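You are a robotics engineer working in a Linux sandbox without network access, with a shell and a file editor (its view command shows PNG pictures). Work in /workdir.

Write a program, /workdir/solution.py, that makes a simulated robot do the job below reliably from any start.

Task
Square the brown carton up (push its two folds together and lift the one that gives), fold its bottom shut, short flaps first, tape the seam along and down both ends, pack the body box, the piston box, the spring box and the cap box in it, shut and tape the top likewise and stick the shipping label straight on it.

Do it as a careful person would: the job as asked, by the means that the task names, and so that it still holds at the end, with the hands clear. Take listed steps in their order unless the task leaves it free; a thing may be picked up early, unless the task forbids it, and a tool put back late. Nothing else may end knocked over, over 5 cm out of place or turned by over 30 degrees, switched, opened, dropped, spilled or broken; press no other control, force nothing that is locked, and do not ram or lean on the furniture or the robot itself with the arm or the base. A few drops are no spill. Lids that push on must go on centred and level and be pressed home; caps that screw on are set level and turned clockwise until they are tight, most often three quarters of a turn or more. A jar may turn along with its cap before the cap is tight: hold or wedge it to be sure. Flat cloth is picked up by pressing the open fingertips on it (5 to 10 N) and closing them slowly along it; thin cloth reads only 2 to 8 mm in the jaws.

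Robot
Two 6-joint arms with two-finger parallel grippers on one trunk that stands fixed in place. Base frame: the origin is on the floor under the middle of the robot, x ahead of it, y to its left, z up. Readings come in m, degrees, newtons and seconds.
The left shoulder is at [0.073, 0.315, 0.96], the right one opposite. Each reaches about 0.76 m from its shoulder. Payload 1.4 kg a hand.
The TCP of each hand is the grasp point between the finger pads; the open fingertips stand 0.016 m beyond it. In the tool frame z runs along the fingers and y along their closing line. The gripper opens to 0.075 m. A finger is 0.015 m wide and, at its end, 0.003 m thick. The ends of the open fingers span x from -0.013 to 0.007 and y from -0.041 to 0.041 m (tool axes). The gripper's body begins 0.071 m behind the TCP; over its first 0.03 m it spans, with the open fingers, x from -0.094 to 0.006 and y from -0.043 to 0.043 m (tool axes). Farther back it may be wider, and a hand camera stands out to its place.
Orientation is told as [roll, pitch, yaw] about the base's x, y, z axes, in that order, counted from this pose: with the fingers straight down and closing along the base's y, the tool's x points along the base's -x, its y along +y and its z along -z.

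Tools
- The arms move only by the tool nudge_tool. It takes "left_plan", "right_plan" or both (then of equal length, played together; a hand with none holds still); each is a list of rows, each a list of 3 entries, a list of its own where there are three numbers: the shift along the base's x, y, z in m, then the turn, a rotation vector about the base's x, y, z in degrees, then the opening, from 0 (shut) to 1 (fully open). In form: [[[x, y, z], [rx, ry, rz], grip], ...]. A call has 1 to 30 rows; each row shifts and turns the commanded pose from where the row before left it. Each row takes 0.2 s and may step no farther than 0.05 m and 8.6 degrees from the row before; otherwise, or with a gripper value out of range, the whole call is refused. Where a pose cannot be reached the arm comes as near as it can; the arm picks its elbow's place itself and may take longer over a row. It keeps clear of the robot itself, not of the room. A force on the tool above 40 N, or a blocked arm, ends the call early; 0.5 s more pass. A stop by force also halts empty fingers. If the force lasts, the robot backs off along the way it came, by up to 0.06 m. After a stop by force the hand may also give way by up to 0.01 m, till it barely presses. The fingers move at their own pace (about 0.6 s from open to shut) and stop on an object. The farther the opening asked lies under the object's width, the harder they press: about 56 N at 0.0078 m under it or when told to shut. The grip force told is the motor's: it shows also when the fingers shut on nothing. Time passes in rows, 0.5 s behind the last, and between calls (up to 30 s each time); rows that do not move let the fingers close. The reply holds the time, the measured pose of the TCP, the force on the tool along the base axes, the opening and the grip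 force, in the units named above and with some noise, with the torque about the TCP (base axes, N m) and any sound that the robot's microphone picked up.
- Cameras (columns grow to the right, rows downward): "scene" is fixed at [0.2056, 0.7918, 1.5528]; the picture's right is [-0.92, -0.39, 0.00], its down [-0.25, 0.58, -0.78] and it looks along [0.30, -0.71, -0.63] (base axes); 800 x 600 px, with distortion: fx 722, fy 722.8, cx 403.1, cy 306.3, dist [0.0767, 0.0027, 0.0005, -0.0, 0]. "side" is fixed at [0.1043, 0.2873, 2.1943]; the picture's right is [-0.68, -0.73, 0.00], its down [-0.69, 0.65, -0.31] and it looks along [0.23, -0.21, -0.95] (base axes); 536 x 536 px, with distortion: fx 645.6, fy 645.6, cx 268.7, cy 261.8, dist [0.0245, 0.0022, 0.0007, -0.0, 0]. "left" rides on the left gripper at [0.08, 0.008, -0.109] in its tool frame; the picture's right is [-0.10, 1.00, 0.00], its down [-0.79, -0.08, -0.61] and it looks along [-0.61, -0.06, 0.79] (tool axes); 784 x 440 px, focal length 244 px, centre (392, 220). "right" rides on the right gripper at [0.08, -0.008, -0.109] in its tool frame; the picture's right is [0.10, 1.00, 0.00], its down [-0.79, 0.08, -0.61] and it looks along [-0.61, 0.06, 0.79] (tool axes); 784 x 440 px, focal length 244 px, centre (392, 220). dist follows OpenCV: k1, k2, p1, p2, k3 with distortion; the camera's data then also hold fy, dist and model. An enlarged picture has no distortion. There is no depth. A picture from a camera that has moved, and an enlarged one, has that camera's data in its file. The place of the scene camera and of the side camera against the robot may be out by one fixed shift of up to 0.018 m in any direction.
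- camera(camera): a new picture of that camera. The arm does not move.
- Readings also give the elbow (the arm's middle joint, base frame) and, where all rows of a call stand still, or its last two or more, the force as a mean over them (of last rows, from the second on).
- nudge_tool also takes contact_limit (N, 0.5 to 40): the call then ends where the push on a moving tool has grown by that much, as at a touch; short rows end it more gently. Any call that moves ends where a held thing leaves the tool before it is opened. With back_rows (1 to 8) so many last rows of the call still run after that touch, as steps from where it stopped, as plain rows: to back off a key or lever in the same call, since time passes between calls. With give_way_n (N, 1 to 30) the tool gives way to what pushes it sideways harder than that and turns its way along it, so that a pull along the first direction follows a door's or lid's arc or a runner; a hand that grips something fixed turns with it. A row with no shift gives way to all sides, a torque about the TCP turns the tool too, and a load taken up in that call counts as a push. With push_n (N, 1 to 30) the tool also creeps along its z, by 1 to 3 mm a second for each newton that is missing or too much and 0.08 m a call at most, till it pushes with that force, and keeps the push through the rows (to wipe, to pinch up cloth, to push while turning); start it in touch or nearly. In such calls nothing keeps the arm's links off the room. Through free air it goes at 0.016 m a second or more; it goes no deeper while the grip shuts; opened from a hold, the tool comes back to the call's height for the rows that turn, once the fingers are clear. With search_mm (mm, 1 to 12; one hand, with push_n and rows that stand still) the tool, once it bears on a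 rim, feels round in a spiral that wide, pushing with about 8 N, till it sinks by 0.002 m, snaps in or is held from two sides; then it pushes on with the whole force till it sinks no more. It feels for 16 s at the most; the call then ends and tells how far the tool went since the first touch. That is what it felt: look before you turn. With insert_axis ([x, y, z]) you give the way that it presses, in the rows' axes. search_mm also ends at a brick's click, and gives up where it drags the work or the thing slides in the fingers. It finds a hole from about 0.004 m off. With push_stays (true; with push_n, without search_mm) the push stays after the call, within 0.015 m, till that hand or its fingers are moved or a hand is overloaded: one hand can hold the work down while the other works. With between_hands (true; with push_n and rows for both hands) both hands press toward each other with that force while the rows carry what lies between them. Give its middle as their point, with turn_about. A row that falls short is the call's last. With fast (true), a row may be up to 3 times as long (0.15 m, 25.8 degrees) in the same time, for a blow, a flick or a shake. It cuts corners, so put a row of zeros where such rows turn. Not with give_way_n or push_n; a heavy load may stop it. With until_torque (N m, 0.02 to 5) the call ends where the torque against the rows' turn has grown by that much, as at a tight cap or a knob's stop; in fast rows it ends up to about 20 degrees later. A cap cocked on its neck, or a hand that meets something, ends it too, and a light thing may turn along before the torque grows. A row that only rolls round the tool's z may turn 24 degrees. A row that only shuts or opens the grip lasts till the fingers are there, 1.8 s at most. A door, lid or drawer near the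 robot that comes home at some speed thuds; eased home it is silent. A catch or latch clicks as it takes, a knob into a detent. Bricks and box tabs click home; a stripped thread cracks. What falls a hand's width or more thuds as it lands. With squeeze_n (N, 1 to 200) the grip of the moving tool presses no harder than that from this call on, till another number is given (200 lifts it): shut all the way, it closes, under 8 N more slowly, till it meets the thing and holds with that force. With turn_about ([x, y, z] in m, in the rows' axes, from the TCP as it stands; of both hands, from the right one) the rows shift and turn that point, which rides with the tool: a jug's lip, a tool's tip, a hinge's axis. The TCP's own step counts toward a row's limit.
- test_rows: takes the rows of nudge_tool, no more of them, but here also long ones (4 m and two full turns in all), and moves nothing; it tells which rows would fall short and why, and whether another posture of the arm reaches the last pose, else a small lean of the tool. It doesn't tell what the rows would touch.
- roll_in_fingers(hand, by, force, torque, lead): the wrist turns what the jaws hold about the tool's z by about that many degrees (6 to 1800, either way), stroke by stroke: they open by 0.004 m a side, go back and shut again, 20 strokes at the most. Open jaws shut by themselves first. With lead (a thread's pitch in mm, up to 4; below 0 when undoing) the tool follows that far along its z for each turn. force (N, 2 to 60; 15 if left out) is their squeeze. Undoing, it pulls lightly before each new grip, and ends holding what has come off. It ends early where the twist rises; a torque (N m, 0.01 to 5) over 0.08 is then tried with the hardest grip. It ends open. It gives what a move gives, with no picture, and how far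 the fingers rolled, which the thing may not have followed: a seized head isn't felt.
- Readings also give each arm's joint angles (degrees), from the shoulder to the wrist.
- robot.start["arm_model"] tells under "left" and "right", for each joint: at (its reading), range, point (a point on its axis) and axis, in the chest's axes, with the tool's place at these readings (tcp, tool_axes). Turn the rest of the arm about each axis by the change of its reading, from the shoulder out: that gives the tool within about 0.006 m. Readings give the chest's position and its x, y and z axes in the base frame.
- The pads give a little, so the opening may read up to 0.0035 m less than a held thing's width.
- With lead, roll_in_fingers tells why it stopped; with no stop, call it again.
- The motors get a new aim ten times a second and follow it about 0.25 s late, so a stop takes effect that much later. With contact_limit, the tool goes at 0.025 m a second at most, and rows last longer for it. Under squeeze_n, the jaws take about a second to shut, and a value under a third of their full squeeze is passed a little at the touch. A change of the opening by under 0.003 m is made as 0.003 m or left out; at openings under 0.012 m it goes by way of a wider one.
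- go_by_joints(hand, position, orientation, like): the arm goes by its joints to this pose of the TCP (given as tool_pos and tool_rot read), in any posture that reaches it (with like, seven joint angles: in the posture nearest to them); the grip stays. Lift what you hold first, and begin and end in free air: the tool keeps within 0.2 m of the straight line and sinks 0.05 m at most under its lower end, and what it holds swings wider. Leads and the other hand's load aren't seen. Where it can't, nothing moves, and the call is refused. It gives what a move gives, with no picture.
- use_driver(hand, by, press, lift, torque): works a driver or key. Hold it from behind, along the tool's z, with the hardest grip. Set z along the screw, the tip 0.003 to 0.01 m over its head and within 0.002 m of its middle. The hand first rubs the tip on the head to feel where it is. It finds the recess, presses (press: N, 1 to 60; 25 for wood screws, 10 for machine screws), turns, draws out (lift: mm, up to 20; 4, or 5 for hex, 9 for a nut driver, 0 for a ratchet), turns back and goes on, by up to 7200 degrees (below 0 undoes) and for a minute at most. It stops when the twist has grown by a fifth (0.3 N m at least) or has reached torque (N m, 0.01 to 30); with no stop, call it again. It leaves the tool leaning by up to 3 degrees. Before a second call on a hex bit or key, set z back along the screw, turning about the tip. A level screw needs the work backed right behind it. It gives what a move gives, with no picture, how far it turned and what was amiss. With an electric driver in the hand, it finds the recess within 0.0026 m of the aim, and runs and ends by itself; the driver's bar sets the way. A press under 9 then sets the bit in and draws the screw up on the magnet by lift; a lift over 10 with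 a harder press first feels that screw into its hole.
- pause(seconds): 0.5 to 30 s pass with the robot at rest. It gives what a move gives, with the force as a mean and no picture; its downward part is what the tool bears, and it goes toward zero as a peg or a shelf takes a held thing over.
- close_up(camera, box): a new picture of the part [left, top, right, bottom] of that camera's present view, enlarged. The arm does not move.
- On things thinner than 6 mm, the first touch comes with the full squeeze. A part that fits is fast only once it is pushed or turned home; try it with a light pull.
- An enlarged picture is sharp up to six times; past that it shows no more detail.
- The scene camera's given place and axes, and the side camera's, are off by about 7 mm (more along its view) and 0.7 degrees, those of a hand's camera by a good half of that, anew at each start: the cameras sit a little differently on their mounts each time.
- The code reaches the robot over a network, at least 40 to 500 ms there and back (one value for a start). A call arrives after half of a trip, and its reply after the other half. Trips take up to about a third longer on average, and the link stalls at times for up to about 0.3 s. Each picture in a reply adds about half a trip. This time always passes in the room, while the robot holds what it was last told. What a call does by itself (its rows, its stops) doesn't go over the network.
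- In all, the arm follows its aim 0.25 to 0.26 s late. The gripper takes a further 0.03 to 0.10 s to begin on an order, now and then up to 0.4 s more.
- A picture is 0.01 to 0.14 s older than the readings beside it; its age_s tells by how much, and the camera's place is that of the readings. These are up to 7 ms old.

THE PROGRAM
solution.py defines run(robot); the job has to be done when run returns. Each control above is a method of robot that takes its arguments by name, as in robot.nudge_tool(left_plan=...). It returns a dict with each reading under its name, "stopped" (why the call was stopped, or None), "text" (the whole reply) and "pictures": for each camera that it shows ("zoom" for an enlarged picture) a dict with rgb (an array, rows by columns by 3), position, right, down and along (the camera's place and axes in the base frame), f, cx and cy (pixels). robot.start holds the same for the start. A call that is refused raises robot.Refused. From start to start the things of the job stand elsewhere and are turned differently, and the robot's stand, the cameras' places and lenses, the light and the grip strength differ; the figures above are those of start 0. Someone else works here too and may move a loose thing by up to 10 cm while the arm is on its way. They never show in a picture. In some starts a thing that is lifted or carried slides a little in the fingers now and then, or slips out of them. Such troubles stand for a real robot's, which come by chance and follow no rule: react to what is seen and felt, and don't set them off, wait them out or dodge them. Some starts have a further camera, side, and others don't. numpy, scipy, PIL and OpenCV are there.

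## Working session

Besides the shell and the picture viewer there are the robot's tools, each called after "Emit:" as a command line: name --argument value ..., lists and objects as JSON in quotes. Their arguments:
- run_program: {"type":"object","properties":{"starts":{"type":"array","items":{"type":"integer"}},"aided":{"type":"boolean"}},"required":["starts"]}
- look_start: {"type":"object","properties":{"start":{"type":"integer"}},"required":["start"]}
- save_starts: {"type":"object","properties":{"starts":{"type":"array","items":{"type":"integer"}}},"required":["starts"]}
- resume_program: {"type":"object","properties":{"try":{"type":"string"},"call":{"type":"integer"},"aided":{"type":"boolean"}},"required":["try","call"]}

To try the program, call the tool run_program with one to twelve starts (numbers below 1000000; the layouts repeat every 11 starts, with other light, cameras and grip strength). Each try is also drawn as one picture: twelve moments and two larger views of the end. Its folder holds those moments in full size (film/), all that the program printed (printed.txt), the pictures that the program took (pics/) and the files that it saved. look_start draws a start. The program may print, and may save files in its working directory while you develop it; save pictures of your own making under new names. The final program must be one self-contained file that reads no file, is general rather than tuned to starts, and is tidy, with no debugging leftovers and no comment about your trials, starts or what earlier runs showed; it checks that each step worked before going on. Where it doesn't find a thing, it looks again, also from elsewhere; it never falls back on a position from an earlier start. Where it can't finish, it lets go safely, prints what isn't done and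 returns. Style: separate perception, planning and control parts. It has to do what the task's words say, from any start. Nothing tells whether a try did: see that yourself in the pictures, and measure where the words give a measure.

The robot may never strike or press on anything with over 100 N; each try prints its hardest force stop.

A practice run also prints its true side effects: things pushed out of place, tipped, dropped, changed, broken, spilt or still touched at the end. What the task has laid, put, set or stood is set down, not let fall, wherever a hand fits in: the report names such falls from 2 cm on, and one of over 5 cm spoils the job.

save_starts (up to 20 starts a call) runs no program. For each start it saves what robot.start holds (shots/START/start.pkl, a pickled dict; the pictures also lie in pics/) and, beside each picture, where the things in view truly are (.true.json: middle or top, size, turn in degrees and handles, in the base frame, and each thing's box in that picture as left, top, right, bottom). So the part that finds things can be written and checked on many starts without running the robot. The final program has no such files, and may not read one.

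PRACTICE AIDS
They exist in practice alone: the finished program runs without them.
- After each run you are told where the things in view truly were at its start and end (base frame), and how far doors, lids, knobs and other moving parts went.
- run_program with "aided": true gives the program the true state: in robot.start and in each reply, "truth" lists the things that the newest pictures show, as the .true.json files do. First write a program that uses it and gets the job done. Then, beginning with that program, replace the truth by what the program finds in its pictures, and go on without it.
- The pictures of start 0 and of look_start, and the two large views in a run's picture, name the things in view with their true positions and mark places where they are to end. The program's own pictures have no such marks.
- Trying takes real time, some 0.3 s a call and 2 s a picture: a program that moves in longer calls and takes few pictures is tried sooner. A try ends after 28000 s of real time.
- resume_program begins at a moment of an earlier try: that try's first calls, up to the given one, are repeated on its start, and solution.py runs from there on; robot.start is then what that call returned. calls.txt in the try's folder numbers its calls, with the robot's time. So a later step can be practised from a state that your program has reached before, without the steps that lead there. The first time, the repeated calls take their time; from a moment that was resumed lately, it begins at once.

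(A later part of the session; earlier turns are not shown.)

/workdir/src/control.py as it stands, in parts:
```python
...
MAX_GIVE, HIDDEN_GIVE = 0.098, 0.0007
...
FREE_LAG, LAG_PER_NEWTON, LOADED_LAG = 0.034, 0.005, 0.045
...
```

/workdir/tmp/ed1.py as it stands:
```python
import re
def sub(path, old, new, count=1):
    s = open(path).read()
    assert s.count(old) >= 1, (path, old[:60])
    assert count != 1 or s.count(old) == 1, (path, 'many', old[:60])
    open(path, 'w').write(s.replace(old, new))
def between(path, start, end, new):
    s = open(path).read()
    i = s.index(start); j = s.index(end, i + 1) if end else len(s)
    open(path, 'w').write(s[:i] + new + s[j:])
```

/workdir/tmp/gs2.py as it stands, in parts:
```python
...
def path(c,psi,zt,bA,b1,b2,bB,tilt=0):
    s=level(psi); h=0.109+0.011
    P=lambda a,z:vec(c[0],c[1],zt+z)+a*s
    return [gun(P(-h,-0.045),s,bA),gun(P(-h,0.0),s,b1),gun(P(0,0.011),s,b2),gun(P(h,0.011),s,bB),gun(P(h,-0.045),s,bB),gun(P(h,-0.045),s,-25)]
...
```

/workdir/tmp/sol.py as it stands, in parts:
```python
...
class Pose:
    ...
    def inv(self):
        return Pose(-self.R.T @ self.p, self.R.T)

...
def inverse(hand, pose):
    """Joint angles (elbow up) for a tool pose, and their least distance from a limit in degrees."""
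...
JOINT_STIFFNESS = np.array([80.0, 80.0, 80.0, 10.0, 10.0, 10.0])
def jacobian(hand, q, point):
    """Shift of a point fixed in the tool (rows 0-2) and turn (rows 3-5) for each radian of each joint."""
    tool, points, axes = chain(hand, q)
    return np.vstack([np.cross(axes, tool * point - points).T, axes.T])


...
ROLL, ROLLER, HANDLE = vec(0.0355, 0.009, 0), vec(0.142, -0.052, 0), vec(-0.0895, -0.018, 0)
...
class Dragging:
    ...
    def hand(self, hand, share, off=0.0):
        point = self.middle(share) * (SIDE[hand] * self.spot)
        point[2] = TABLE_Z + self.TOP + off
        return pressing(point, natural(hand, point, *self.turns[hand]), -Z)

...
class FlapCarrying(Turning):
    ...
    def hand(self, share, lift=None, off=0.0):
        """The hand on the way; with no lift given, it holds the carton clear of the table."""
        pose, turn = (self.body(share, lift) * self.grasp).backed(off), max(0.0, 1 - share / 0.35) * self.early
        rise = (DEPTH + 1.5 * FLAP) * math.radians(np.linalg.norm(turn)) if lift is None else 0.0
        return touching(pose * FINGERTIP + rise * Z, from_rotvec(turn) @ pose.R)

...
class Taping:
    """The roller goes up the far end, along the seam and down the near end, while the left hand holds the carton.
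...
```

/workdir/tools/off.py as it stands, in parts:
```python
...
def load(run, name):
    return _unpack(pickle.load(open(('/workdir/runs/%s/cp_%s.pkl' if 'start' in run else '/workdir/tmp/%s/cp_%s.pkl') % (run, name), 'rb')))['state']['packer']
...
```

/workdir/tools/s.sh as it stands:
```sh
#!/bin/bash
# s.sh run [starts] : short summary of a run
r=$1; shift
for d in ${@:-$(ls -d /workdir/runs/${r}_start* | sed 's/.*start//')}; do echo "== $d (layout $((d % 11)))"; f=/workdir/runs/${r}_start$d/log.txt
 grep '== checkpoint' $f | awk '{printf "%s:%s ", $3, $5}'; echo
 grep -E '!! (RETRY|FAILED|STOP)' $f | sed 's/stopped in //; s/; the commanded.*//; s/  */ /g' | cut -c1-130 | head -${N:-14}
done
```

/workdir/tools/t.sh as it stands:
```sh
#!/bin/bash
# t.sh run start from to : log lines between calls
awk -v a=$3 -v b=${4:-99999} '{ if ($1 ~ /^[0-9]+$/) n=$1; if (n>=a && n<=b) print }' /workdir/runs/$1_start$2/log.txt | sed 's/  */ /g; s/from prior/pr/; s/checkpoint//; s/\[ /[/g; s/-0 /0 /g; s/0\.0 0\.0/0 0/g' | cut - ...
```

```bash
cd /workdir && grep -c "heard: rip" runs/07[123]_start*/log.txt | tr '\n' ' '; echo; CUT=150 tools/t.sh 073 65 388 404; echo ...; CUT=150 tools/t.sh 073 65 910 918;  echo ...; CUT=150 tools/t.sh 073 65 1050 1062
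```

```text
runs/071_start33/log.txt:21 runs/071_start34/log.txt:23 runs/071_start35/log.txt:16 runs/071_start36/log.txt:6 runs/071_start37/log.txt:17 runs/071_start38/log.txt:16 runs/071_start39/log.txt:15 runs/071_start40/log.txt:17 runs/071_start41/log.txt:24 runs/071_start42/log.txt:15 runs/071_start43/log.txt:21 runs/072_start33/log.txt:14 runs/072_start41/log.txt:17 runs/072_start45/log.txt:15 runs/072_start46/log.txt:15 runs/072_start47/log.txt:15 runs/072_start48/log.txt:0 runs/072_start49/log.txt:15 runs/072_start50/log.txt:16 runs/072_start51/log.txt:15 runs/072_start53/log.txt:14 runs/072_start54/log.txt:26 runs/073_start41/log.txt:0 runs/073_start44/log.txt:0 runs/073_start52/log.txt:0 runs/073_start55/log.txt:0 runs/073_start56/log.txt:0 runs/073_start57/log.txt:0 runs/073_start58/log.txt:0 runs/073_start59/log.txt:0 runs/073_start60/log.txt:0 runs/073_start61/log.txt:0 runs/073_start62/log.txt:0 runs/073_start65/log.txt:14 
388 move t768 R 620 -23 1056 e 0 0 -3/0 0 0 F 0 0 -4 w22 lag48*
389 move t770 R 620 -23 1057 e 0 0 -2/0 0 0 F 1 0 -5 w22 lag46*
390 move t772 R 612 -21 1066 e 3 -3 7/0 -1 -1 F 3 -1 -4 w22
 roller [-125.492 -1.059 -48.24 ] shift [0. 0.636 0. ]
391 move t775 L 415 57 930 e -1 5 -3/1 0 1 F -5 4 17 w28 g4:8+0,86 | R 613 -21 1099 e 4 -2 0/0 -1 -1 F 0 -2 -5 w22 lag45*
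 ! 391 ['heard: rip']
 roller [-125.889 -0.516 -14.991] shift [0. 0.945 0. ]
392 move t777 L 414 57 930 e -2 5 -3/2 0 1 F -2 3 18 w28 g4:10+0,93 | R 615 -21 1108 e -2 1 9/0 -1 0 F -1 0 -5 w22
 ! 392 ['heard: rip']
 roller [-126.582 -1.398 -5.696] shift [-8.889 1.784 0. ]
393 move t780 R 599 -17 1130 e -4 1 2/0 0 0 F 2 0 -3 w22
 roller [-98.373 1.166 17.041] shift [-8.889 1.084 0. ]
394 move t781 R 601 -19 1133 e -2 -1 4/0 0 0 F 0 -1 -4 w22
395 move t782 R 602 -18 1129 e 0 0 1/0 0 0 F -3 0 -4 w22
396 move t784 R 601 -17 1125 e 0 0 2/0 0 0 F 2 0 -1 w22
 ! 396 ['heard: rip']
 roller [-100.212 1.441 11.408] shift [-8.889 0.22 0. ]
397 move t786 R 579 -7 1123 e 5 -1 2/0 -2 -1 F 2 1 3 w22
 ! 397 ['heard: rip']
 roller [-69.127 -3.01 10.223] shift [-8.889 2.026 0. ]
398 move t789 L 416 56 932 e 2 -1 3/0 -1 1 F -2 1 6 w28 g4:9+0,84
399 move t794 L 450 115 920 e 0 0 -1/0 1 0 F -1 -1 17 w0
400 move t799 R 480 26 1125 e 4 0 2/0 0 0 F 2 1 -1 w22
 ! 400 ['heard: rip, rip']
 roller [-12.81 -0.438 11.794] shift [-8.889 2.289 1.223]
401 move t804 R 367 66 1108 e 1 2 3/0 0 0 F 1 0 -1 w22
 roller [41.255 -0.725 13.362] shift [-8.889 2.724 1.223]
402 move t809 R 279 96 1075 e 1 2 3/1 0 0 F 0 0 0 w22
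 ! 402 ['heard: snap']
 roller [84.435 -1.066 12.71 ] shift [-8.889 3.364 1.223]
403 move t810 R 279 96 1076 e 1 3 4/1 0 0 F 0 1 -4 w22
 roller [84.079 -1.347 14.411] shift [-8.889 4.172 1.223]
404 move t814 R 241 109 1044 e -1 5 3/0 1 0 F 1 0 -2 w22
 roller [121.786 -0.672 -15.687] shift [-8.889 4.575 5.411]
...
910 move t1649 R 660 38 977 e -2 -1 -7/0 1 0 F -2 -1 -4 w22 lag49
911 move t1651 R 661 38 982 e -1 0 -3/0 1 0 F 3 1 -4 w22 lag48*
912 move t1653 R 661 38 980 e -1 0 -4/0 0 0 F 2 1 -3 w22 lag49*
913 move t1655 R 655 37 979 e 4 -6 -6/0 0 -1 F 3 1 -4 w22 lag51*
 roller [-123.617 5.234 -60.506] shift [0. -3.14 0. ]
914 move t1658 L 471 115 855 e -3 6 -6/2 1 0 F -5 3 16 w28 g4:9+0,93 | R 656 40 1017 e 4 -5 -8/0 0 -1 F 3 0 -4 w22 lag53*
 roller [-124.04 0.692 -22.742] shift [0. -3.556 0. ]
915 move t1660 R 658 43 990 e -1 0 5/0 0 0 F -1 0 -3 w22
 roller [-123.643 -3.067 -49.804] shift [-7.04 -1.715 0. ]
916 move t1664 L 471 115 855 e -3 6 -6/2 1 0 F -4 2 17 w28 g4:9+0,93 | R 659 40 1017 e 1 -1 -8/0 0 0 F 1 0 -4 w22 lag52*
 roller [-125.306 0.384 -22.71 ] shift [-7.04 -1.946 0. ]
917 move t1666 R 657 42 992 e -3 1 8/0 0 1 F 3 1 -4 w22
 roller [-123.854 -2.498 -47.226] shift [-8.306 -0.447 0. ]
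!! RETRY 917 seal the tape does not take
918 move t1669 L 476 116 859 e 5 1 4/0 -1 0 F -4 1 5 w28 | R 656 40 985 e 0 -2 -7/0 0 -1 F 5 2 -4 w22 lag52*
...
1050 tape_far t1923 R 665 39 1013 e -6 -1 -0/0 1 0 F -4 -1 -5 w22
1051 move t1925 R 658 41 972 e -1 -3 -12/0 1 -1 F 0 0 -4 w22 lag57*
1052 move t1926 R 656 42 972 e -2 -2 -12/0 1 0 F -2 -1 -4 w22 lag51
1053 move t1927 R 658 43 977 e -1 -1 -6/0 1 0 F -1 0 -4 w22 lag50
1054 move t1928 R 656 44 978 e -3 0 -6/0 1 0 F -2 -2 -4 w22 lag46
1055 move t1930 R 650 43 980 e 3 -4 -4/0 0 -1 F 5 0 -5 w22 lag52
 roller [-121.757 2.734 -58.632] shift [0. -1.641 0. ]
1056 move t1933 L 461 103 855 e -3 5 -6/2 2 0 F -5 3 18 w28 g4:9+0,93 | R 652 44 1013 e 5 -5 -10/0 0 -1 F 3 1 -4 w22 lag55*
 ! 1056 ['heard: rip, snap, rip']
 roller [-123.613 3.106 -24.793] shift [0. -3.504 0. ]
1057 move t1934 L 460 102 855 e -4 5 -6/2 2 0 F -3 3 18 w28 g4:10+0,93 | R 654 47 1028 e 0 -2 5/0 0 0 F -1 -1 -3 w22
 ! 1057 ['heard: rip']
 roller [-123.198 -1.376 -10.472] shift [-6.613 -2.679 0. ]
1058 move t1938 R 632 54 1048 e -2 0 -5/0 1 0 F 3 0 -3 w22 lag50*
 roller [-97.119 -1.494 9.355] shift [-6.613 -1.782 0. ]
1059 move t1940 R 633 52 1049 e -1 -2 -5/0 1 0 F 3 1 -3 w22 lag50*
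1060 move t1941 R 631 55 1048 e -2 2 -5/0 1 0 F -3 -1 -4 w22 lag49
1061 move t1942 R 632 54 1049 e -2 0 -5/0 1 0 F -2 -1 -4 w22 lag48
1062 move t1944 R 630 54 1046 e -2 0 -1/0 0 0 F 3 2 -2 w22
 ! 1062 ['heard: rip']
 roller [-96.594 -0.445 8.096] shift [-6.613 -1.515 0. ]
```

```bash
cd /workdir && diff old/v72/plan.py src/plan.py; diff old/v72/steps.py old/v73/steps.py; ls -la old/v72 old/v71 | head -30; ls runs/073_start58 | head -30; sed -n 308,316p runs/073_start58/calls.txt | cut -c1-200
```

```text
761c761
<             marks = [plan.mark(clutter), (inverse('right', farthest)[1] - 2) / 14, 0.6] + resting_marks(world, things, carton)
---
>             marks = [plan.mark(clutter), (inverse('right', farthest)[1] - 12) / 40, 0.6] + resting_marks(world, things, carton)
764c764
<         values, mark = best(score, [(0.42, 0.6), (-0.08, 0.16), (150, 175)] + cls.BOUNDS, enough=0.2)
---
>         values, mark = best(score, [(0.42, 0.545), (-0.08, 0.16), (150, 175)] + cls.BOUNDS, enough=0.2)
old/v71:
total 204
drwxr-xr-x 2 agent agent  4096 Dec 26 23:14 .
drwxr-xr-x 8 agent agent  4096 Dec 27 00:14 ..
-rw-r--r-- 1 agent agent 14069 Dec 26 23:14 control.py
-rw-r--r-- 1 agent agent  9581 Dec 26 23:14 dev.py
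-rw-r--r-- 1 agent agent  7811 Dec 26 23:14 geom.py
-rw-r--r-- 1 agent agent  7622 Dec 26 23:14 keys.py
-rw-r--r-- 1 agent agent  5962 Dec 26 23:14 model.py
-rw-r--r-- 1 agent agent 47546 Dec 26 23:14 plan.py
-rw-r--r-- 1 agent agent 11913 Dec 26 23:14 sight.py
-rw-r--r-- 1 agent agent  8754 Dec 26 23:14 space.py
-rw-r--r-- 1 agent agent 45258 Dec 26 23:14 steps.py
-rw-r--r-- 1 agent agent 13981 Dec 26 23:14 vision.py
-rw-r--r-- 1 agent agent  4371 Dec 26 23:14 world_dev.py

old/v72:
total 208
drwxr-xr-x 2 agent agent  4096 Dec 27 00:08 .
drwxr-xr-x 8 agent agent  4096 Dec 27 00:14 ..
-rw-r--r-- 1 agent agent 15704 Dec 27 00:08 control.py
-rw-r--r-- 1 agent agent  9692 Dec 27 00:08 dev.py
-rw-r--r-- 1 agent agent  7811 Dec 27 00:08 geom.py
-rw-r--r-- 1 agent agent  7622 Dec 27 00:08 keys.py
-rw-r--r-- 1 agent agent  5962 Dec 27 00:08 model.py
-rw-r--r-- 1 agent agent 47688 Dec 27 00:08 plan.py
-rw-r--r-- 1 agent agent 12362 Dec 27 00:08 sight.py
-rw-r--r-- 1 agent agent  8754 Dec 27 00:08 space.py
-rw-r--r-- 1 agent agent 45938 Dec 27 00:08 steps.py
-rw-r--r-- 1 agent agent 13981 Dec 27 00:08 vision.py
calls.txt
cp_blank.pkl
cp_gun.pkl
cp_long-1.pkl
cp_short-1.pkl
cp_square.pkl
cp_survey.pkl
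cp_turned-1.pkl
cp_up.pkl
film
film.png
log.txt
pics
printed.txt
see_0062.pkl
see_0068.pkl
see_0073.pkl
see_0087.pkl
see_0093.pkl
see_0106.pkl
see_0110.pkl
see_0116.pkl
see_0123.pkl
see_0128.pkl
see_0147.pkl
see_0151.pkl
see_0158.pkl
see_0164.pkl
see_0171.pkl
see_0183.pkl
308 482.1 s nudge_tool
309 483.5 s nudge_tool
310 484.9 s nudge_tool
311 486.1 s nudge_tool
312 488.4 s nudge_tool
313 490.6 s nudge_tool
314 493.2 s nudge_tool
315 495.4 s nudge_tool
316 497.9 s nudge_tool
```

```bash
cd /workdir && for f in runs/072_start{45,47,49,50}/log.txt runs/073_start65/log.txt; do echo $f; grep -A1 "heard" $f | grep -v "^--" | sed 's/  */ /g; s/shift.*//; s/heard: //' | tr '\n' ' ' | cut -c1-900; echo; done; ls runs/073_start58/film runs/073_start58/pics | tail -30 | tr '\n' ' '; grep "checkpoint long-1" runs/072_start47/log.txt
```

```text
runs/072_start45/log.txt
 ! 376 ['rip']  roller [-119.153 0.565 -14.225]   ! 382 ['rip']  roller [-94.225 -0.419 9.528]   ! 383 ['rip, rip']  roller [-64.745 0.374 7.996]   ! 386 ['rip, rip']  roller [-8.222 2.012 7.785]   ! 387 ['rip, rip, rip']  roller [46.138 0.97 8.211]   ! 388 ['rip, rip, rip']  roller [87.674 0.15 8.065]   ! 393 ['rip']  roller [111.779 -0.578 -37.266]   ! 398 ['snap']  tilt 38 [114.756 0.227 -54.88 ]  ! 864 ['rip, rip']  roller [-121.182 0.953 -16.257]   ! 870 ['rip']  roller [-64.314 0.742 7.21 ]   ! 873 ['rip, rip, rip']  roller [-8.866 2.894 6.816]   ! 874 ['rip, rip, rip']  roller [44.731 2.171 7.173]   ! 875 ['rip, rip, rip']  roller [88.261 -0.26 7.272]   ! 879 ['rip']  roller [113.629 -4.12 -15.015]   ! 880 ['rip']  roller [112.34 0.726 -34.629]   ! 881 ['rip']  roller [112.314 -0.355 -48.277]   ! 885 ['snap']  tilt 38 [116.254 3.98 -54.181] 

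runs/072_start47/log.txt
 ! 315 ['rip']  roller [-120.444 0.663 -13.069]   ! 321 ['rip']  roller [-98.747 -2.919 11.651]   ! 322 ['rip']  roller [-69.375 -2.926 10.998]   ! 325 ['rip, rip']  roller [-11.933 5.757 10.901]   ! 326 ['rip, rip, rip']  roller [43.75 4.03 11.443]   ! 327 ['rip, rip']  roller [86.798 1.37 11.781]   ! 334 ['rip']  roller [111.402 4.064 -29.597]   ! 339 ['snap']  tilt 38 [116.489 2.549 -49.544]  ! 790 ['rip']  roller [-123.915 -0.349 -48.494]   ! 791 ['snap, rip, rip']  roller [-122.582 0.927 -11.391]   ! 797 ['rip']  roller [-97.896 -2.218 9.62 ]   ! 798 ['rip']  roller [-67.756 0.734 9.137]   ! 801 ['rip, rip']  roller [-10.084 2.087 9.567]   ! 802 ['rip, rip, rip']  roller [42.006 1.66 9.673]   ! 803 ['rip, rip']  roller [85.518 -1.101 9.21 ]   ! 809 ['rip']  roller [115.992 0.391 -32.252]   ! 810 ['rip']  roller [116.143 0.485 -47.115]   ! 814 ['snap']  tilt 38 [119.271 4.335 -53.327

runs/072_start49/log.txt
 ! 320 ['rip, rip']  roller [-118.035 1.057 -13.697]   ! 324 ['rip']  roller [-65.752 -0.046 10.559]   ! 327 ['rip, rip']  roller [-4.759 5.353 9.649]   ! 328 ['rip, rip, rip']  roller [49.072 3.565 9.384]   ! 329 ['rip, rip, rip']  roller [92.55 0.458 9.338]   ! 333 ['rip']  roller [113.746 -2.138 -14.679]   ! 334 ['rip']  roller [110.848 -0.322 -32.348]   ! 335 ['rip']  roller [111.058 -1.154 -48.245]   ! 339 ['snap']  tilt 38 [116.322 1.968 -51.475]  ! 867 ['rip, snap, rip, rip']  roller [-120.56 -0.38 -15.872]   ! 874 ['rip']  roller [-62.098 2.371 9.278]   ! 877 ['rip, rip']  roller [-6.378 4.664 8.507]   ! 878 ['rip, rip, rip']  roller [46.361 2.283 8.504]   ! 879 ['rip, rip, rip']  roller [88.442 1.835 7.753]   ! 885 ['rip']  roller [115.63 -6.115 -17.037]   ! 886 ['rip']  roller [113.955 -2.738 -31.109]   ! 891 ['snap']  tilt 38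 [118.341 5.639 -56.449] 

runs/072_start50/log.txt
 ! 309 ['rip']  roller [-118.059 0.318 -13.711]   ! 314 ['rip']  roller [-94.271 2.277 12.394]   ! 315 ['rip']  roller [-63.893 1.937 11.365]   ! 318 ['rip, rip']  roller [-3.917 2.879 11.18 ]   ! 319 ['rip, rip, rip']  roller [50.592 0.642 11.195]   ! 320 ['rip, rip, rip']  roller [93.309 0.795 11.327]   ! 327 ['rip']  roller [113.38 -1.733 -28.584]   ! 328 ['rip']  roller [113.544 0.017 -44.352]   ! 332 ['snap']  tilt 38 [115.628 3.475 -47.611]  ! 746 ['rip, snap, rip']  roller [-115.706 0.078 -17.291]   ! 750 ['rip, rip']  roller [-58.097 1.311 8.967]   ! 753 ['rip, rip']  roller [-5.139 1.078 8.779]   ! 754 ['rip, rip, rip']  roller [48.345 -0.369 8.618]   ! 755 ['rip, rip']  roller [92.696 -1.231 8.11 ]   ! 760 ['rip']  roller [119.408 -0.415 -20.332]   ! 761 ['rip']  roller [118.135 -0.483 -34.788]   ! 762 ['rip']  roller [117.81 -0.2 -49.271]   ! 763 ['snap, rip']  tilt 50 [118.83

runs/073_start65/log.txt
 ! 391 ['rip']  roller [-125.889 -0.516 -14.991]   ! 392 ['rip']  roller [-126.582 -1.398 -5.696]   ! 396 ['rip']  roller [-100.212 1.441 11.408]   ! 397 ['rip']  roller [-69.127 -3.01 10.223]   ! 400 ['rip, rip']  roller [-12.81 -0.438 11.794]   ! 402 ['snap']  roller [84.435 -1.066 12.71 ]   ! 407 ['rip']  roller [110.316 3.411 -18.115]   ! 408 ['rip']  roller [105.006 1.75 -31.05 ]   ! 413 ['snap']  tilt 38 [115.358 7.011 -58.432]  ! 1056 ['rip, snap, rip']  roller [-123.613 3.106 -24.793]   ! 1057 ['rip']  roller [-123.198 -1.376 -10.472]   ! 1062 ['rip']  roller [-96.594 -0.445 8.096]   ! 1063 ['rip']  roller [-58.718 -1.881 7.818]   ! 1067 ['snap']  roller [40.738 -3.327 10.563]   ! 1074 ['rip']  roller [112.721 5.858 -19.915]   ! 1075 ['rip']  roller [112.842 3.004 -36.42 ]   ! 1076 ['rip, snap, rip']  roller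 [114.426 1.229 -51.539]   ! 1080 ['snap']  tilt 38 [119.416 5.218 -59.43

547_right.json 547_right.png 558_side.json 558_side.png 559_scene.json 559_scene.png 560_left.json 560_left.png 566_side.json 566_side.png 567_scene.json 567_scene.png 570_side.json 570_side.png 571_scene.json 571_scene.png 572_left.json 572_left.png 585_side.json 585_side.png 586_scene.json 586_scene.png 587_right.json 587_right.png 590_side.json 590_side.png 591_scene.json 591_scene.png 592_right.json 592_right.png == checkpoint long-1 call 300
```

View /workdir/runs/073_start58/film.png

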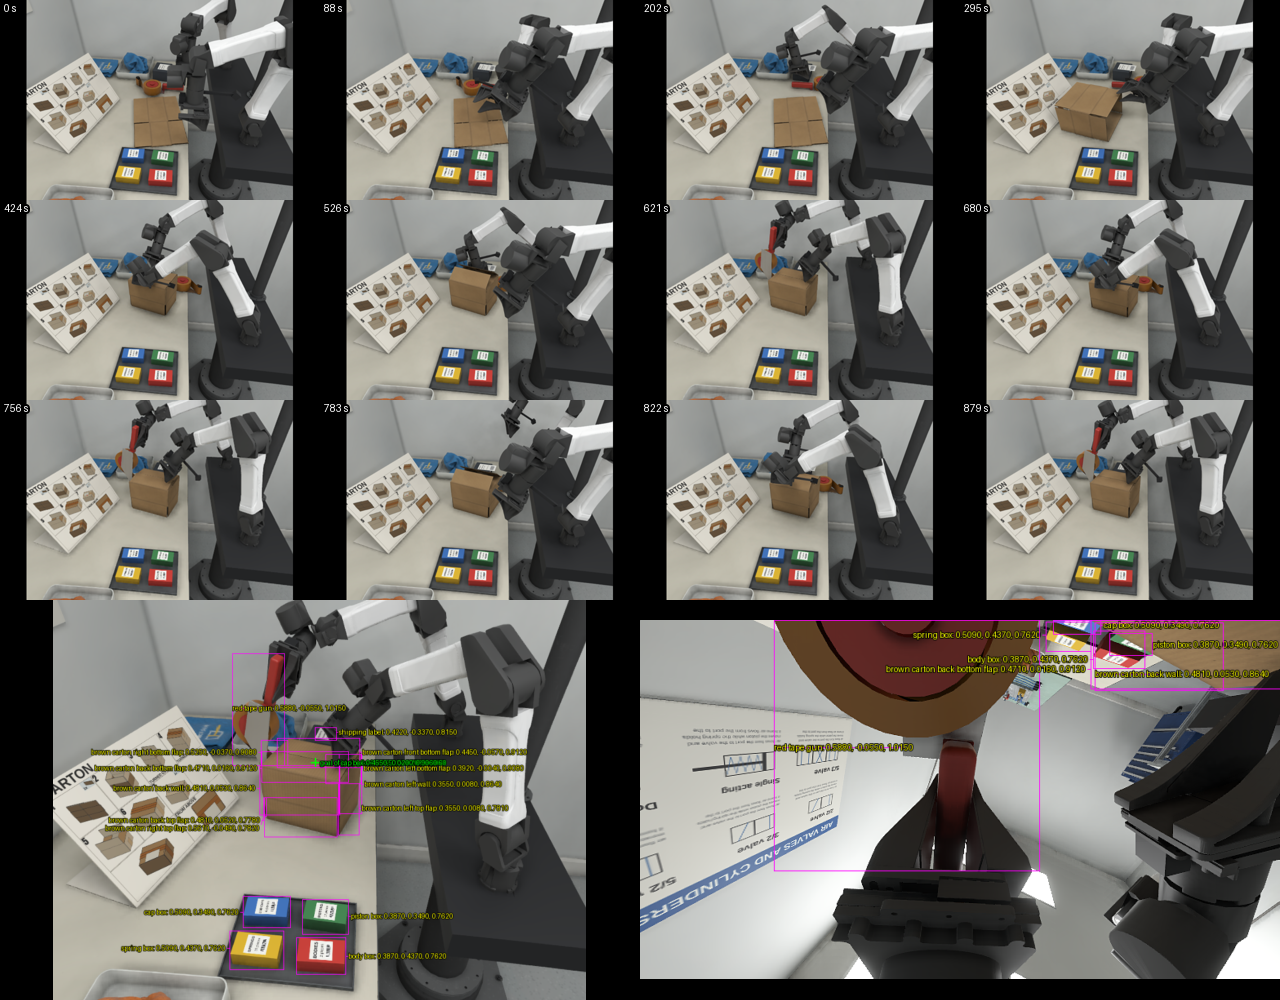

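```bash
cd /workdir && cat tools/off.py | head -30; cat > tmp/o10.py <<'EOF'
import sys; sys.path.insert(0, '/workdir/tools')
exec(open('/workdir/tools/off.py').read())
for run, cp in (('073_start58', 'long-1'), ('073_start65', 'long1'), ('072_start47', 'long-1')):
    P = load(run, cp); P = P[0] if isinstance(P, tuple) else P
    plan, _ = Taping.plan(P.world, P.taping_grasp, P.seam_hold)
    pt = P.taping_grasp.inv() * ROLLER
    for st in ((-plan.END, -0.05, 4.5 * X), (-plan.END, -0.05, 6 * X), (-0.05, 0.009, -6.5 * Z), (0.05, 0.009, -6 * Z), (plan.END, -0.03, -4.5 * X)):
        q = inverse('right', plan.hand(st[0], st[1]))[0]; F = plan.rim.R @ st[2]
        s = jacobian('right', q, pt)[:3]; t = s.T @ F
        s0 = jacobian('right', q, np.zeros(3))[:3]
        bear = jacobian('right', q, P.taping_grasp.inv().p)[2] * 4
        print(run, st, 'give at roller %.3f at tcp %.3f' % (np.linalg.norm(s @ (t / JOINT_STIFFNESS)), np.linalg.norm(s0 @ (t / JOINT_STIFFNESS))), 'total tcp %.3f' % np.linalg.norm(s0 @ ((t + bear) / JOINT_STIFFNESS)))
EOF
python3 tmp/o10.py 2>&1 | tail -20
```

```text
import os
os.makedirs('/workdir/tmp/dry',exist_ok=True); os.chdir('/workdir/tmp/dry')
exec(''.join(open('/workdir/src/%s.py' % n).read() for n in ('geom','space','model','vision','sight','plan','control','steps','dev')))
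def log(*a): print(*[round(x,3) if isinstance(x,float) else x for x in a],flush=True)
def load(run, name):
    return _unpack(pickle.load(open(('/workdir/runs/%s/cp_%s.pkl' if 'start' in run else '/workdir/tmp/%s/cp_%s.pkl') % (run, name), 'rb')))['state']['packer']
def explain(room,left=None,right=None,shapes=None,fingers=None):
    o=[];A=[]
    for hand,pose in (('left',left),('right',right)):
        if pose is not None:
            q,m=inverse(hand,pose); s=arm_spheres(hand,q,(shapes or {}).get(hand,SHUT_HAND)); A.append(s)
            k=int(np.argmin([room.gap(s[i:i+1]) for i in range(7,FINGERS.start)]))+7
            o.append('%s q%s m%.0f room%.0f(%d)%s'%(hand[0],q.round().astype(int).tolist(),m,1000*room.gap(s[7:FINGERS.start]),k-LINKS,'' if fingers is None else ' fing%.0f'%(1000*fingers.gap(s[FINGERS]))))
    print('     ',' | '.join(o),'arms%.0f'%(1000*clearance(*A)) if len(A)==2 else '')
   plan tape [  8.46   1.82  54.    -0.01  78.9  -44.33 -69.2 ] 0.044
073_start58 (-0.11699999999999999, -0.05, array([4.5, 0. , 0. ])) give at roller 0.094 at tcp 0.047 total tcp 0.040
073_start58 (-0.11699999999999999, -0.05, array([6., 0., 0.])) give at roller 0.125 at tcp 0.063 total tcp 0.051
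073_start58 (-0.05, 0.009, array([-0. , -0. , -6.5])) give at roller 0.053 at tcp 0.047 total tcp 0.015
073_start58 (0.05, 0.009, array([-0., -0., -6.])) give at roller 0.108 at tcp 0.072 total tcp 0.027
073_start58 (0.11699999999999999, -0.03, array([-4.5, -0. , -0. ])) give at roller 0.044 at tcp 0.024 total tcp 0.045
   plan tape [ 14.    15.33  54.     0.    69.9  -49.17 -63.12] -0.167
073_start65 (-0.11699999999999999, -0.05, array([4.5, 0. , 0. ])) give at roller 0.088 at tcp 0.049 total tcp 0.040
073_start65 (-0.11699999999999999, -0.05, array([6., 0., 0.])) give at roller 0.117 at tcp 0.065 total tcp 0.050
073_start65 (-0.05, 0.009, array([-0. , -0. , -6.5])) give at roller 0.094 at tcp 0.072 total tcp 0.026
073_start65 (0.05, 0.009, array([-0., -0., -6.])) give at roller 0.121 at tcp 0.082 total tcp 0.032
073_start65 (0.11699999999999999, -0.03, array([-4.5, -0. , -0. ])) give at roller 0.049 at tcp 0.030 total tcp 0.063
   plan tape [ 13.72   1.3   54.82   0.06  80.   -37.6  -60.36] 0.238
072_start47 (-0.11699999999999999, -0.05, array([4.5, 0. , 0. ])) give at roller 0.094 at tcp 0.048 total tcp 0.040
072_start47 (-0.11699999999999999, -0.05, array([6., 0., 0.])) give at roller 0.125 at tcp 0.064 total tcp 0.051
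072_start47 (-0.05, 0.009, array([-0. , -0. , -6.5])) give at roller 0.057 at tcp 0.050 total tcp 0.016
072_start47 (0.05, 0.009, array([-0., -0., -6.])) give at roller 0.110 at tcp 0.074 total tcp 0.028
072_start47 (0.11699999999999999, -0.03, array([-4.5, -0. , -0. ])) give at roller 0.045 at tcp 0.025 total tcp 0.049
```

```bash
cd /workdir && cat > tmp/e75.py <<'EOF'
exec(open('/workdir/tmp/ed1.py').read())
C = '/workdir/src/control.py'
between(C, "        slope = jacobian(hand, q, self.point[hand])[:3]\n        torque = slope.T @ force\n", "        torque = torque + self._bearing", '''        slope = jacobian(hand, q, self.point[hand])[:3]
        torque = slope.T @ force
        torque /= max(1.0, np.linalg.norm(slope @ (torque / JOINT_STIFFNESS)) / MAX_GIVE)
        if self.load[hand] is None:
            lag = np.linalg.norm(jacobian(hand, q, np.zeros(3))[:3] @ (torque / JOINT_STIFFNESS))
            torque /= max(1.0, (lag - LAG_PER_NEWTON * np.linalg.norm(force)) / FREE_LAG)
''')
EOF
python3 tmp/e75.py; sed -n 97,110p src/control.py; tools/s.sh 073 59 61; CUT=190 tools/t.sh 073 65 160 174; n=$(grep -m1 'RETRY' runs/073_start61/log.txt | awk '{print $3}'); CUT=220 tools/t.sh 073 61 $((n-6)) $((n))
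```

```text
    def _aimed(self, hand, q, step, force):
        """The order under which the arm, arriving by this step, stands at q and pushes with this force."""
        self.drag[hand] = np.clip(self.drag[hand] + step / 0.15, -1, 1)
        slope = jacobian(hand, q, self.point[hand])[:3]
        torque = slope.T @ force
        torque /= max(1.0, np.linalg.norm(slope @ (torque / JOINT_STIFFNESS)) / MAX_GIVE)
        if self.load[hand] is None:
            lag = np.linalg.norm(jacobian(hand, q, np.zeros(3))[:3] @ (torque / JOINT_STIFFNESS))
            torque /= max(1.0, (lag - LAG_PER_NEWTON * np.linalg.norm(force)) / FREE_LAG)
        torque = torque + self._bearing(hand, q)
        GIVE.append((hand, np.degrees(torque / JOINT_STIFFNESS), step, np.linalg.norm(jacobian(hand, q, np.zeros(3))[:3] @ (torque / JOINT_STIFFNESS))))  #DEV
        return told_pose(hand, q + np.degrees(torque / JOINT_STIFFNESS) + JOINT_DRAG * self.drag[hand] + self.trim[hand], self.offset[hand])

    def _eased(self, hand, q):
== 59 (layout 4)
survey:61 gun:102 blank:133 blank:197 square:243 up:260 short-1:298 turned-1:317 long-1:374 long-1:458 long-1:542 long-1:625 
!! RETRY 167 square_up the carton did not open
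!! RETRY 391 seal the tape does not take
!! RETRY 475 seal the tape does not take
!! RETRY 559 seal the tape does not take
!! FAILED 643 the tape does not take
== 61 (layout 6)
survey:61 gun:102 blank:118 square:162 up:183 short-1:220 turned-1:237 long-1:293 long-1:368 long-1:458 long-1:539 
 !! STOP 304 row 6 (right hand): the held thing left the tool
!! RETRY 304 seal an arm was stopped
!! RETRY 390 seal the tape does not take
!! RETRY 474 seal the tape does not take
!! FAILED 556 the tape does not take
162 move t352 L 448 231 755 e -3 -4 -3/-1 1 -1 F -1 1 10 w0 | R 518 163 850 e -6 -1 -15/-1 1 0 F -2 -1 0 w74
164 move t368 R 492 51 923 e 4 0 -1/0 -1 0 F 1 1 1 w74
 see 167 carton 0.20/0.30/0.53/0.85 (siscri) at [0.586 0.193 0.742] h-101 pr [15. 16.] 5.8 open 3/4 ERR -0.1 -0.3 0.3 | -0.1 -0.1 -0.2
168 move t373 L 449 232 756 e 1 1 1/0 0 0 F -2 1 6 w0
169 move t375 L 432 242 822 e 2 0 1/0 -1 0 F 1 0 1 w0 | R 484 35 960 e 0 -2 -4/0 0 0 F 0 0 -1 w74
 see 173 carton 0.89/0.28/0.46/0.88 (siscleri) at [0.585 0.193 0.742] h-101 pr [-0. -0.] 0.1 open 3/4 ERR -0.3 -0.4 0.3 | -0.1 -0.1 -0.2
!! RETRY 173 square_up the carton does not stay square
174 move t379 L 432 241 822 e 0 0 0/0 0 0 F 0 -1 0 w0 | R 484 33 958 e 0 -2 -2/0 0 0 F 3 2 0 w74
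299 move t525 R 379 -188 796 e 12 -1 25/0 -3 0 F -3 -3 3 w54
 ! 299 ['the right forearm leant on something, up to 12 N']
 !! body 299 move right -0.026
300 move t526 R 385 -184 788 e 19 3 17/1 -5 0 F -1 -2 4 w54
 ! 300 ['the right forearm leant on something, up to 15 N']
 !! body 300 move right -0.026
301 move t527 R 385 -183 788 e 19 4 17/1 -5 0 F -2 -3 6 w54
 ! 301 ['the right forearm leant on something, up to 15 N']
 !! body 301 move right -0.026
302 move t528 R 385 -182 787 e 19 4 16/1 -5 0 F -2 -3 5 w53
 ! 302 ['the right forearm leant on something, up to 13 N']
 !! body 302 move right -0.026
303 move t530 R 385 -181 787 e 19 6 16/2 -5 0 F 0 -1 7 w22
 ! 303 ['the right forearm leant on something, up to 14 N']
 !! body 303 move right -0.026
304 move t532 R 346 -188 840 e -20 -1 -16/0 5 0 F 0 0 0 w0
 !! STOP 304 stopped in row 6 (right hand): the held thing left the tool; the commanded pose is now the measured one ['the right forearm leant on something, up to 11 N', 'stopped in row 6 (right hand): the held thing lef
 !! body 304 move right -0.024
!! RETRY 304 seal an arm was stopped
```

```bash
cd /workdir && grep -c "leant" runs/07[123]_start*/log.txt | grep -v ":0"; grep -E "plan stand|see .* gun" runs/073_start61/log.txt | cut -c1-200; CUT=140 tools/t.sh 073 61 94 102 | grep -v body; for f in runs/07[23]_start*/log.txt; do echo -n "$(echo $f | cut -c6-16) $(( $(echo $f | sed 's/.*start//; s/\/.*//') % 11 )): "; grep '!! body' $f | awk '{print $6}' | sort -n | head -1; done | tr '\n' ';'; sed -n '/^def gun_grasp/,/^def plan_gun_turn/p' src/plan.py; grep -n "TRUNK" src/*.py | head
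```

```text
runs/071_start34/log.txt:2
runs/071_start37/log.txt:1
runs/071_start38/log.txt:5
runs/071_start40/log.txt:3
runs/071_start43/log.txt:5
runs/072_start33/log.txt:1
runs/072_start41/log.txt:2
runs/072_start46/log.txt:2
runs/072_start47/log.txt:3
runs/072_start49/log.txt:3
runs/072_start50/log.txt:3
runs/072_start51/log.txt:3
runs/072_start54/log.txt:2
runs/073_start61/log.txt:12
runs/073_start65/log.txt:4
   see 61 gun 0.71 (siscleri) at [ 0.44  -0.182  0.769] h0 from prior [-0. -0.] 0.3 tilt 0 ERR -3.0 3.0 0.0 | 0.0 0.0 0.2
   plan stand [  0.308  -0.203 180.375  16.     -0.056] 0.471 0.572 [ 0.075 -0.021]
   see 67 gun 0.71 (siscleri) at [ 0.439 -0.182  0.769] h1 from prior [-1.  0.] 0.4 tilt 0 ERR -0.1 -2.1 0.0 | 0.0 0.0 -0.0
   see 72 gun 0.71 (siscleri) at [ 0.439 -0.182  0.769] h1 from prior [ 0. -0.] 0.1 tilt 0 ERR 0.0 -2.2 0.0 | 0.0 0.0 0.1
   see 84 gun 0.59/0.59/0.59/0.59 (siscleri) at [ 0.38  -0.037  0.781] h112 from prior [ 1. -2.] 0.7 tilt 2 ERR -1.7 -0.8 3.0 | 0.0 0.0 0.8
   see 90 gun 0.50/0.50/0.50/0.50 (siscleri) at [ 0.379 -0.038  0.781] h112 from prior [-1. -0.] 0.7 tilt 2 ERR -2.2 -1.2 3.0 | 0.0 0.0 0.1
   see 102 gun 0.63/0.63/0.63/0.63 (siscleri) at [ 0.311 -0.206  0.769] h-180 from prior [ 2. -3.] 0.3 tilt 0 ERR -2.7 -4.0 0.0 | 0.0 0.0 -0.5
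   see 298 gun 0.65 (siscri) at [ 0.31  -0.205  0.769] h-179 from prior [-0.  1.] 0.6 tilt 0 ERR -3.0 -3.2 0.0 | 0.0 0.0 0.1
   see 320 gun 0.66/0.66 (siscleri) at [ 0.305 -0.201  0.769] h179 from prior [15.  5.] 1.3 tilt 0 ERR -2.1 -3.2 0.0 | 0.0 0.0 -0.1
   see 373 gun 0.64/0.64/0.64/0.64 (siscri) at [ 0.305 -0.201  0.769] h180 from prior [-0.  0.] 0.4 tilt 0 ERR -2.5 -3.1 0.0 | 0.0 0.0 0.3
   see 410 gun 0.67 (siscleri) at [ 0.304 -0.192  0.769] h176 from prior [-0. 10.] 3.7 tilt 0 ERR -2.7 -4.4 0.0 | 0.0 0.0 -0.4 !!
   see 463 gun 0.66 (siscri) at [ 0.304 -0.191  0.769] h177 from prior [-0.  1.] 0.6 tilt 0 ERR -3.2 -3.9 0.0 | 0.0 0.0 0.2 !!
   see 491 gun 0.65/0.65/0.64/0.65 (siscleri) at [ 0.3   -0.19   0.769] h176 from prior [-3.  1.] 0.4 tilt 0 ERR -2.7 -3.8 0.0 | 0.0 0.0 0.8
   see 544 gun 0.67 (siscri) at [ 0.3   -0.19   0.769] h176 from prior [-0.  0.] 0.1 tilt 0 ERR -2.7 -3.6 0.0 | 0.0 0.0 0.7
94 put_gun t201 R 365 -186 852 e 2 0 -2/0 -1 0 F -2 -1 -4 w22
95 move t203 R 364 -187 779 e 1 -1 -1/0 -1 0 F 0 0 -4 w22
96 move t204 R 365 -187 774 e 1 -1 5/0 -1 0 F 0 0 5 w22
97 move t206 R 361 -188 768 e -2 -2 -1/0 0 0 F 0 0 0 w53
98 move t208 R 364 -188 844 e 0 -1 -0/0 0 0 F -1 1 -1 w53
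 see 102 gun 0.63/0.63/0.63/0.63 (siscleri) at [0.311 -0.206 0.769] h-180 pr [2. -3.] 0.3 tilt 0 ERR -2.7 -4.0 0.0 | 0 0 -0.5
==  gun call 102
 cpu 7.024
 see 106 carton 0.94 (siscleri) at [0.396 0.168 0.742] h-90 pr [-0. 0.] 0.0 open 2/2 ERR -0.7 -1.8 -0.1 | -0.2 0.0 -0.0
 plan blank [0.498 0.064 -89.861 -0.023 29. 5.992 -0.025 -3.945 -8.872 42. 9.308] 0.108
 blank off 0.106 0.321
 plan drag [177.49 -0. -0. -0.41 2.37 -78.21 -0.2 -0.96 54.32] 1.569
072_start33 0: -0.028;072_start41 8: -0.027;072_start45 1: -0.025;072_start46 2: -0.025;072_start47 3: -0.026;072_start48 4: -0.03;072_start49 5: -0.025;072_start50 6: -0.033;072_start51 7: -0.026;072_start53 9: -0.025;072_start54 10: -0.027;073_start41 8: -0.022;073_start44 0: -0.026;073_start52 8: -0.024;073_start55 0: -0.031;073_start56 1: -0.022;073_start57 2: -0.026;073_start58 3: -0.024;073_start59 4: -0.029;073_start60 5: -0.026;073_start61 6: -0.033;073_start62 7: -0.028;073_start65 10: -0.027;def gun_grasp(facing, lean, along):
    """The tool in the gun's axes, across the handle. `facing` is 1 with the camera toward the nose, -1 toward the butt."""
    fingers = rot(Y, -lean) @ -Z
    return Pose((along, HANDLE[1], 0.002), axes_zx(fingers, facing * X))


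def lying_gun(x, y, yaw, height=0.0):
    return Pose((x, y, TABLE_Z + GUN_HEIGHT + height), rot(Z, yaw))


GUN_GRASPS = {-1: [(10, 45), (-0.085, -0.062)], 1: [(-3, 16), (-0.072, -0.056)]}


def gun_ease(world, gun, grasp):
    """How well the right hand can take or leave the gun here, from above."""
    clutter = Room(world.clutter(gun=False) + (world.carton_boxes() if world.opening > 10 else []))
    shapes = {'right': hand_spheres(GUN_GRIP * FULL_OPENING)}
    hand = gun * grasp
    marks = [ease(clutter, right=hand, shapes=shapes, fingers=clutter), ease(clutter, right=hand.shifted(0.06 * Z), shapes=shapes)]
    if gun is not world.gun_home:
        marks += [(clutter.gap(placed(gun, GUN_SPHERES)) - 0.004) / 0.015, (gun.p[0] - world.edge - 0.045) / 0.03]
    return blend(marks)


def plan_gun_stand(world):
    """Where the gun waits with its nose toward the robot, out of the way, and how the hand holds it for taping."""
    home = world.gun_home.p

    def score(x, y, yaw, *grasp):
        gun = lying_gun(x, y, yaw)
        intrusion = max((gun * (HANDLE - (0.06, 0, 0)))[1] + 0.011, (gun * ROLL)[1] + 0.04) - home[1]
        return blend([gun_ease(world, gun, gun_grasp(1, *grasp)), 0.55]) - 10 * intrusion - 3 * (x - world.edge) + 0.02 * grasp[0]

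    values, mark = best(score, [(world.edge + 0.05, world.edge + 0.15), (home[1] - 0.05, home[1] + 0.03), (155, 190)] + GUN_GRASPS[1])
    log('   plan stand', values, mark, gun_ease(world, lying_gun(*values[:3]), gun_grasp(1, *values[3:])), values[:2] - (world.edge, home[1]))  #DEV
    return lying_gun(*values[:3]), gun_grasp(1, *values[3:])


def plan_gun_turn(world, taping_grasp):
src/model.py:111:        return TRUNK + [board, basket, wall, Box(self.tray, TRAY_HALF), Box(feeder * Pose((0, 0.013, -0.0375)), FEEDER_HALF + (0, 0.013, 0))]
src/plan.py:17:UNKNOWN_ROOM = Room(TRUNK + [Box(Pose((0.6, 0, TABLE_Z)), (0.4, 1.0, 0.12))])
src/space.py:59:TRUNK = [Box(Pose((0, 0, 0.70)), (0.137, 0.447, 0.232)), Box(Pose((-0.02, 0, 1.4)), (0.07, 0.07, 0.5))]
src/world_dev.py:20:        return TRUNK + [board, Box(self.tray, TRAY_HALF), Box(self.label * Pose((0, 0.013, -0.0375)), FEEDER_HALF + (0, 0.013, 0)),
```

```bash
cd /workdir && for f in runs/07[123]_start*/log.txt; do grep "leant" $f | sed "s|^|$(echo $f | cut -c6-16) |" | sed 's/  */ /g; s/leant on something//' | cut -c1-90; done | awk '{k=$1; if (k!=p) printf "\n%s: ", k; p=k; $1=""; $2=""; printf "%s;", $0}' | sed "s/\['the //g; s/'\]//g; s/, up to//g" | cut -c1-260; echo; CUT=150 tools/t.sh 073 61 293 299 | grep -v body; sed -n 1,14p src/plan.py | head -0; sed -n '/^def ease/,/^def /p' src/plan.py; sed -n '/^def arm_spheres/,/^def /p' src/space.py
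```

```text
071_start34:   601 left forearm  4 N;  602 left forearm  4 N;
071_start37:   636 left forearm  4 N;
071_start38:   648 left forearm  5 N;  649 left forearm  5 N;  651 left forearm  5 N;  652 left forearm  6 N;  653 left forearm  6 N;
071_start40:   585 left forearm  6 N;  586 left forearm  6 N;  587 left forearm  5 N;
071_start43:   637 left forearm  5 N;  638 left forearm  5 N;  639 left forearm  5 N;  640 left forearm  5 N;  641 left forearm  4 N;
072_start33:   660 left forearm  4 N;
072_start41:   647 left forearm  5 N;  648 left forearm  4 N;
072_start46:   614 left forearm  4 N;  615 left forearm  4 N;
072_start47:   630 left forearm  5 N;  631 left forearm  5 N;  632 left forearm  5 N;
072_start49:   706 left forearm  5 N;  707 left forearm  6 N;  708 left forearm  5 N;
072_start50:   588 left forearm  6 N;  589 left forearm  7 N;  590 left forearm  5 N;
072_start51:   611 left forearm  5 N;  612 left forearm  5 N;  613 left forearm  5 N;
072_start54:   690 left forearm  5 N;  691 left forearm  4 N;
073_start61:   299 right forearm  12 N;  300 right forearm  15 N;  301 right forearm  15 N;  302 right forearm  13 N;  303 right forearm  14 N;  STOP 304 stopped in row 6 (right hand): the held thing left the tool; the c;  374 right forearm  12 N;  375 right f
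073_start65:   751 left forearm  5 N;  752 left forearm  6 N;  753 left forearm  7 N;  754 left forearm  6 N;

294 <lambda> t520 R 367 -192 849 e 0 -4 3/0 0 -1 F -2 -3 1 w54
295 move t522 R 367 -192 849 e 0 -4 3/0 0 -1 F -2 -4 2 w54
 see 298 gun 0.65 (siscri) at [0.31 -0.205 0.769] h-179 pr [-0. 1.] 0.6 tilt 0 ERR -3.0 -3.2 0.0 | 0 0 0.1
299 move t525 R 379 -188 796 e 12 -1 25/0 -3 0 F -3 -3 3 w54
 ! 299 ['the right forearm leant on something, up to 12 N']
def arm_spheres(hand, q, shape=SHUT_HAND):
    """Spheres (x, y, z, radius) that stand for the arm and its hand at these joint angles."""
    tool, points, axes = chain(hand, q)
    spheres = np.empty((LINKS + len(shape), 4))
    spheres[:LINKS - 1, :3], spheres[:LINKS, 3] = LINK_SHARES @ points[1:5], 0.044
    spheres[LINKS - 1, :3] = points[4] + 0.048 * SIDE[hand] * axes[4]
    spheres[LINKS:, :3], spheres[LINKS:, 3] = tool * shape[:, :3], shape[:, 3]
    return spheres


def clearance(a, b):
```

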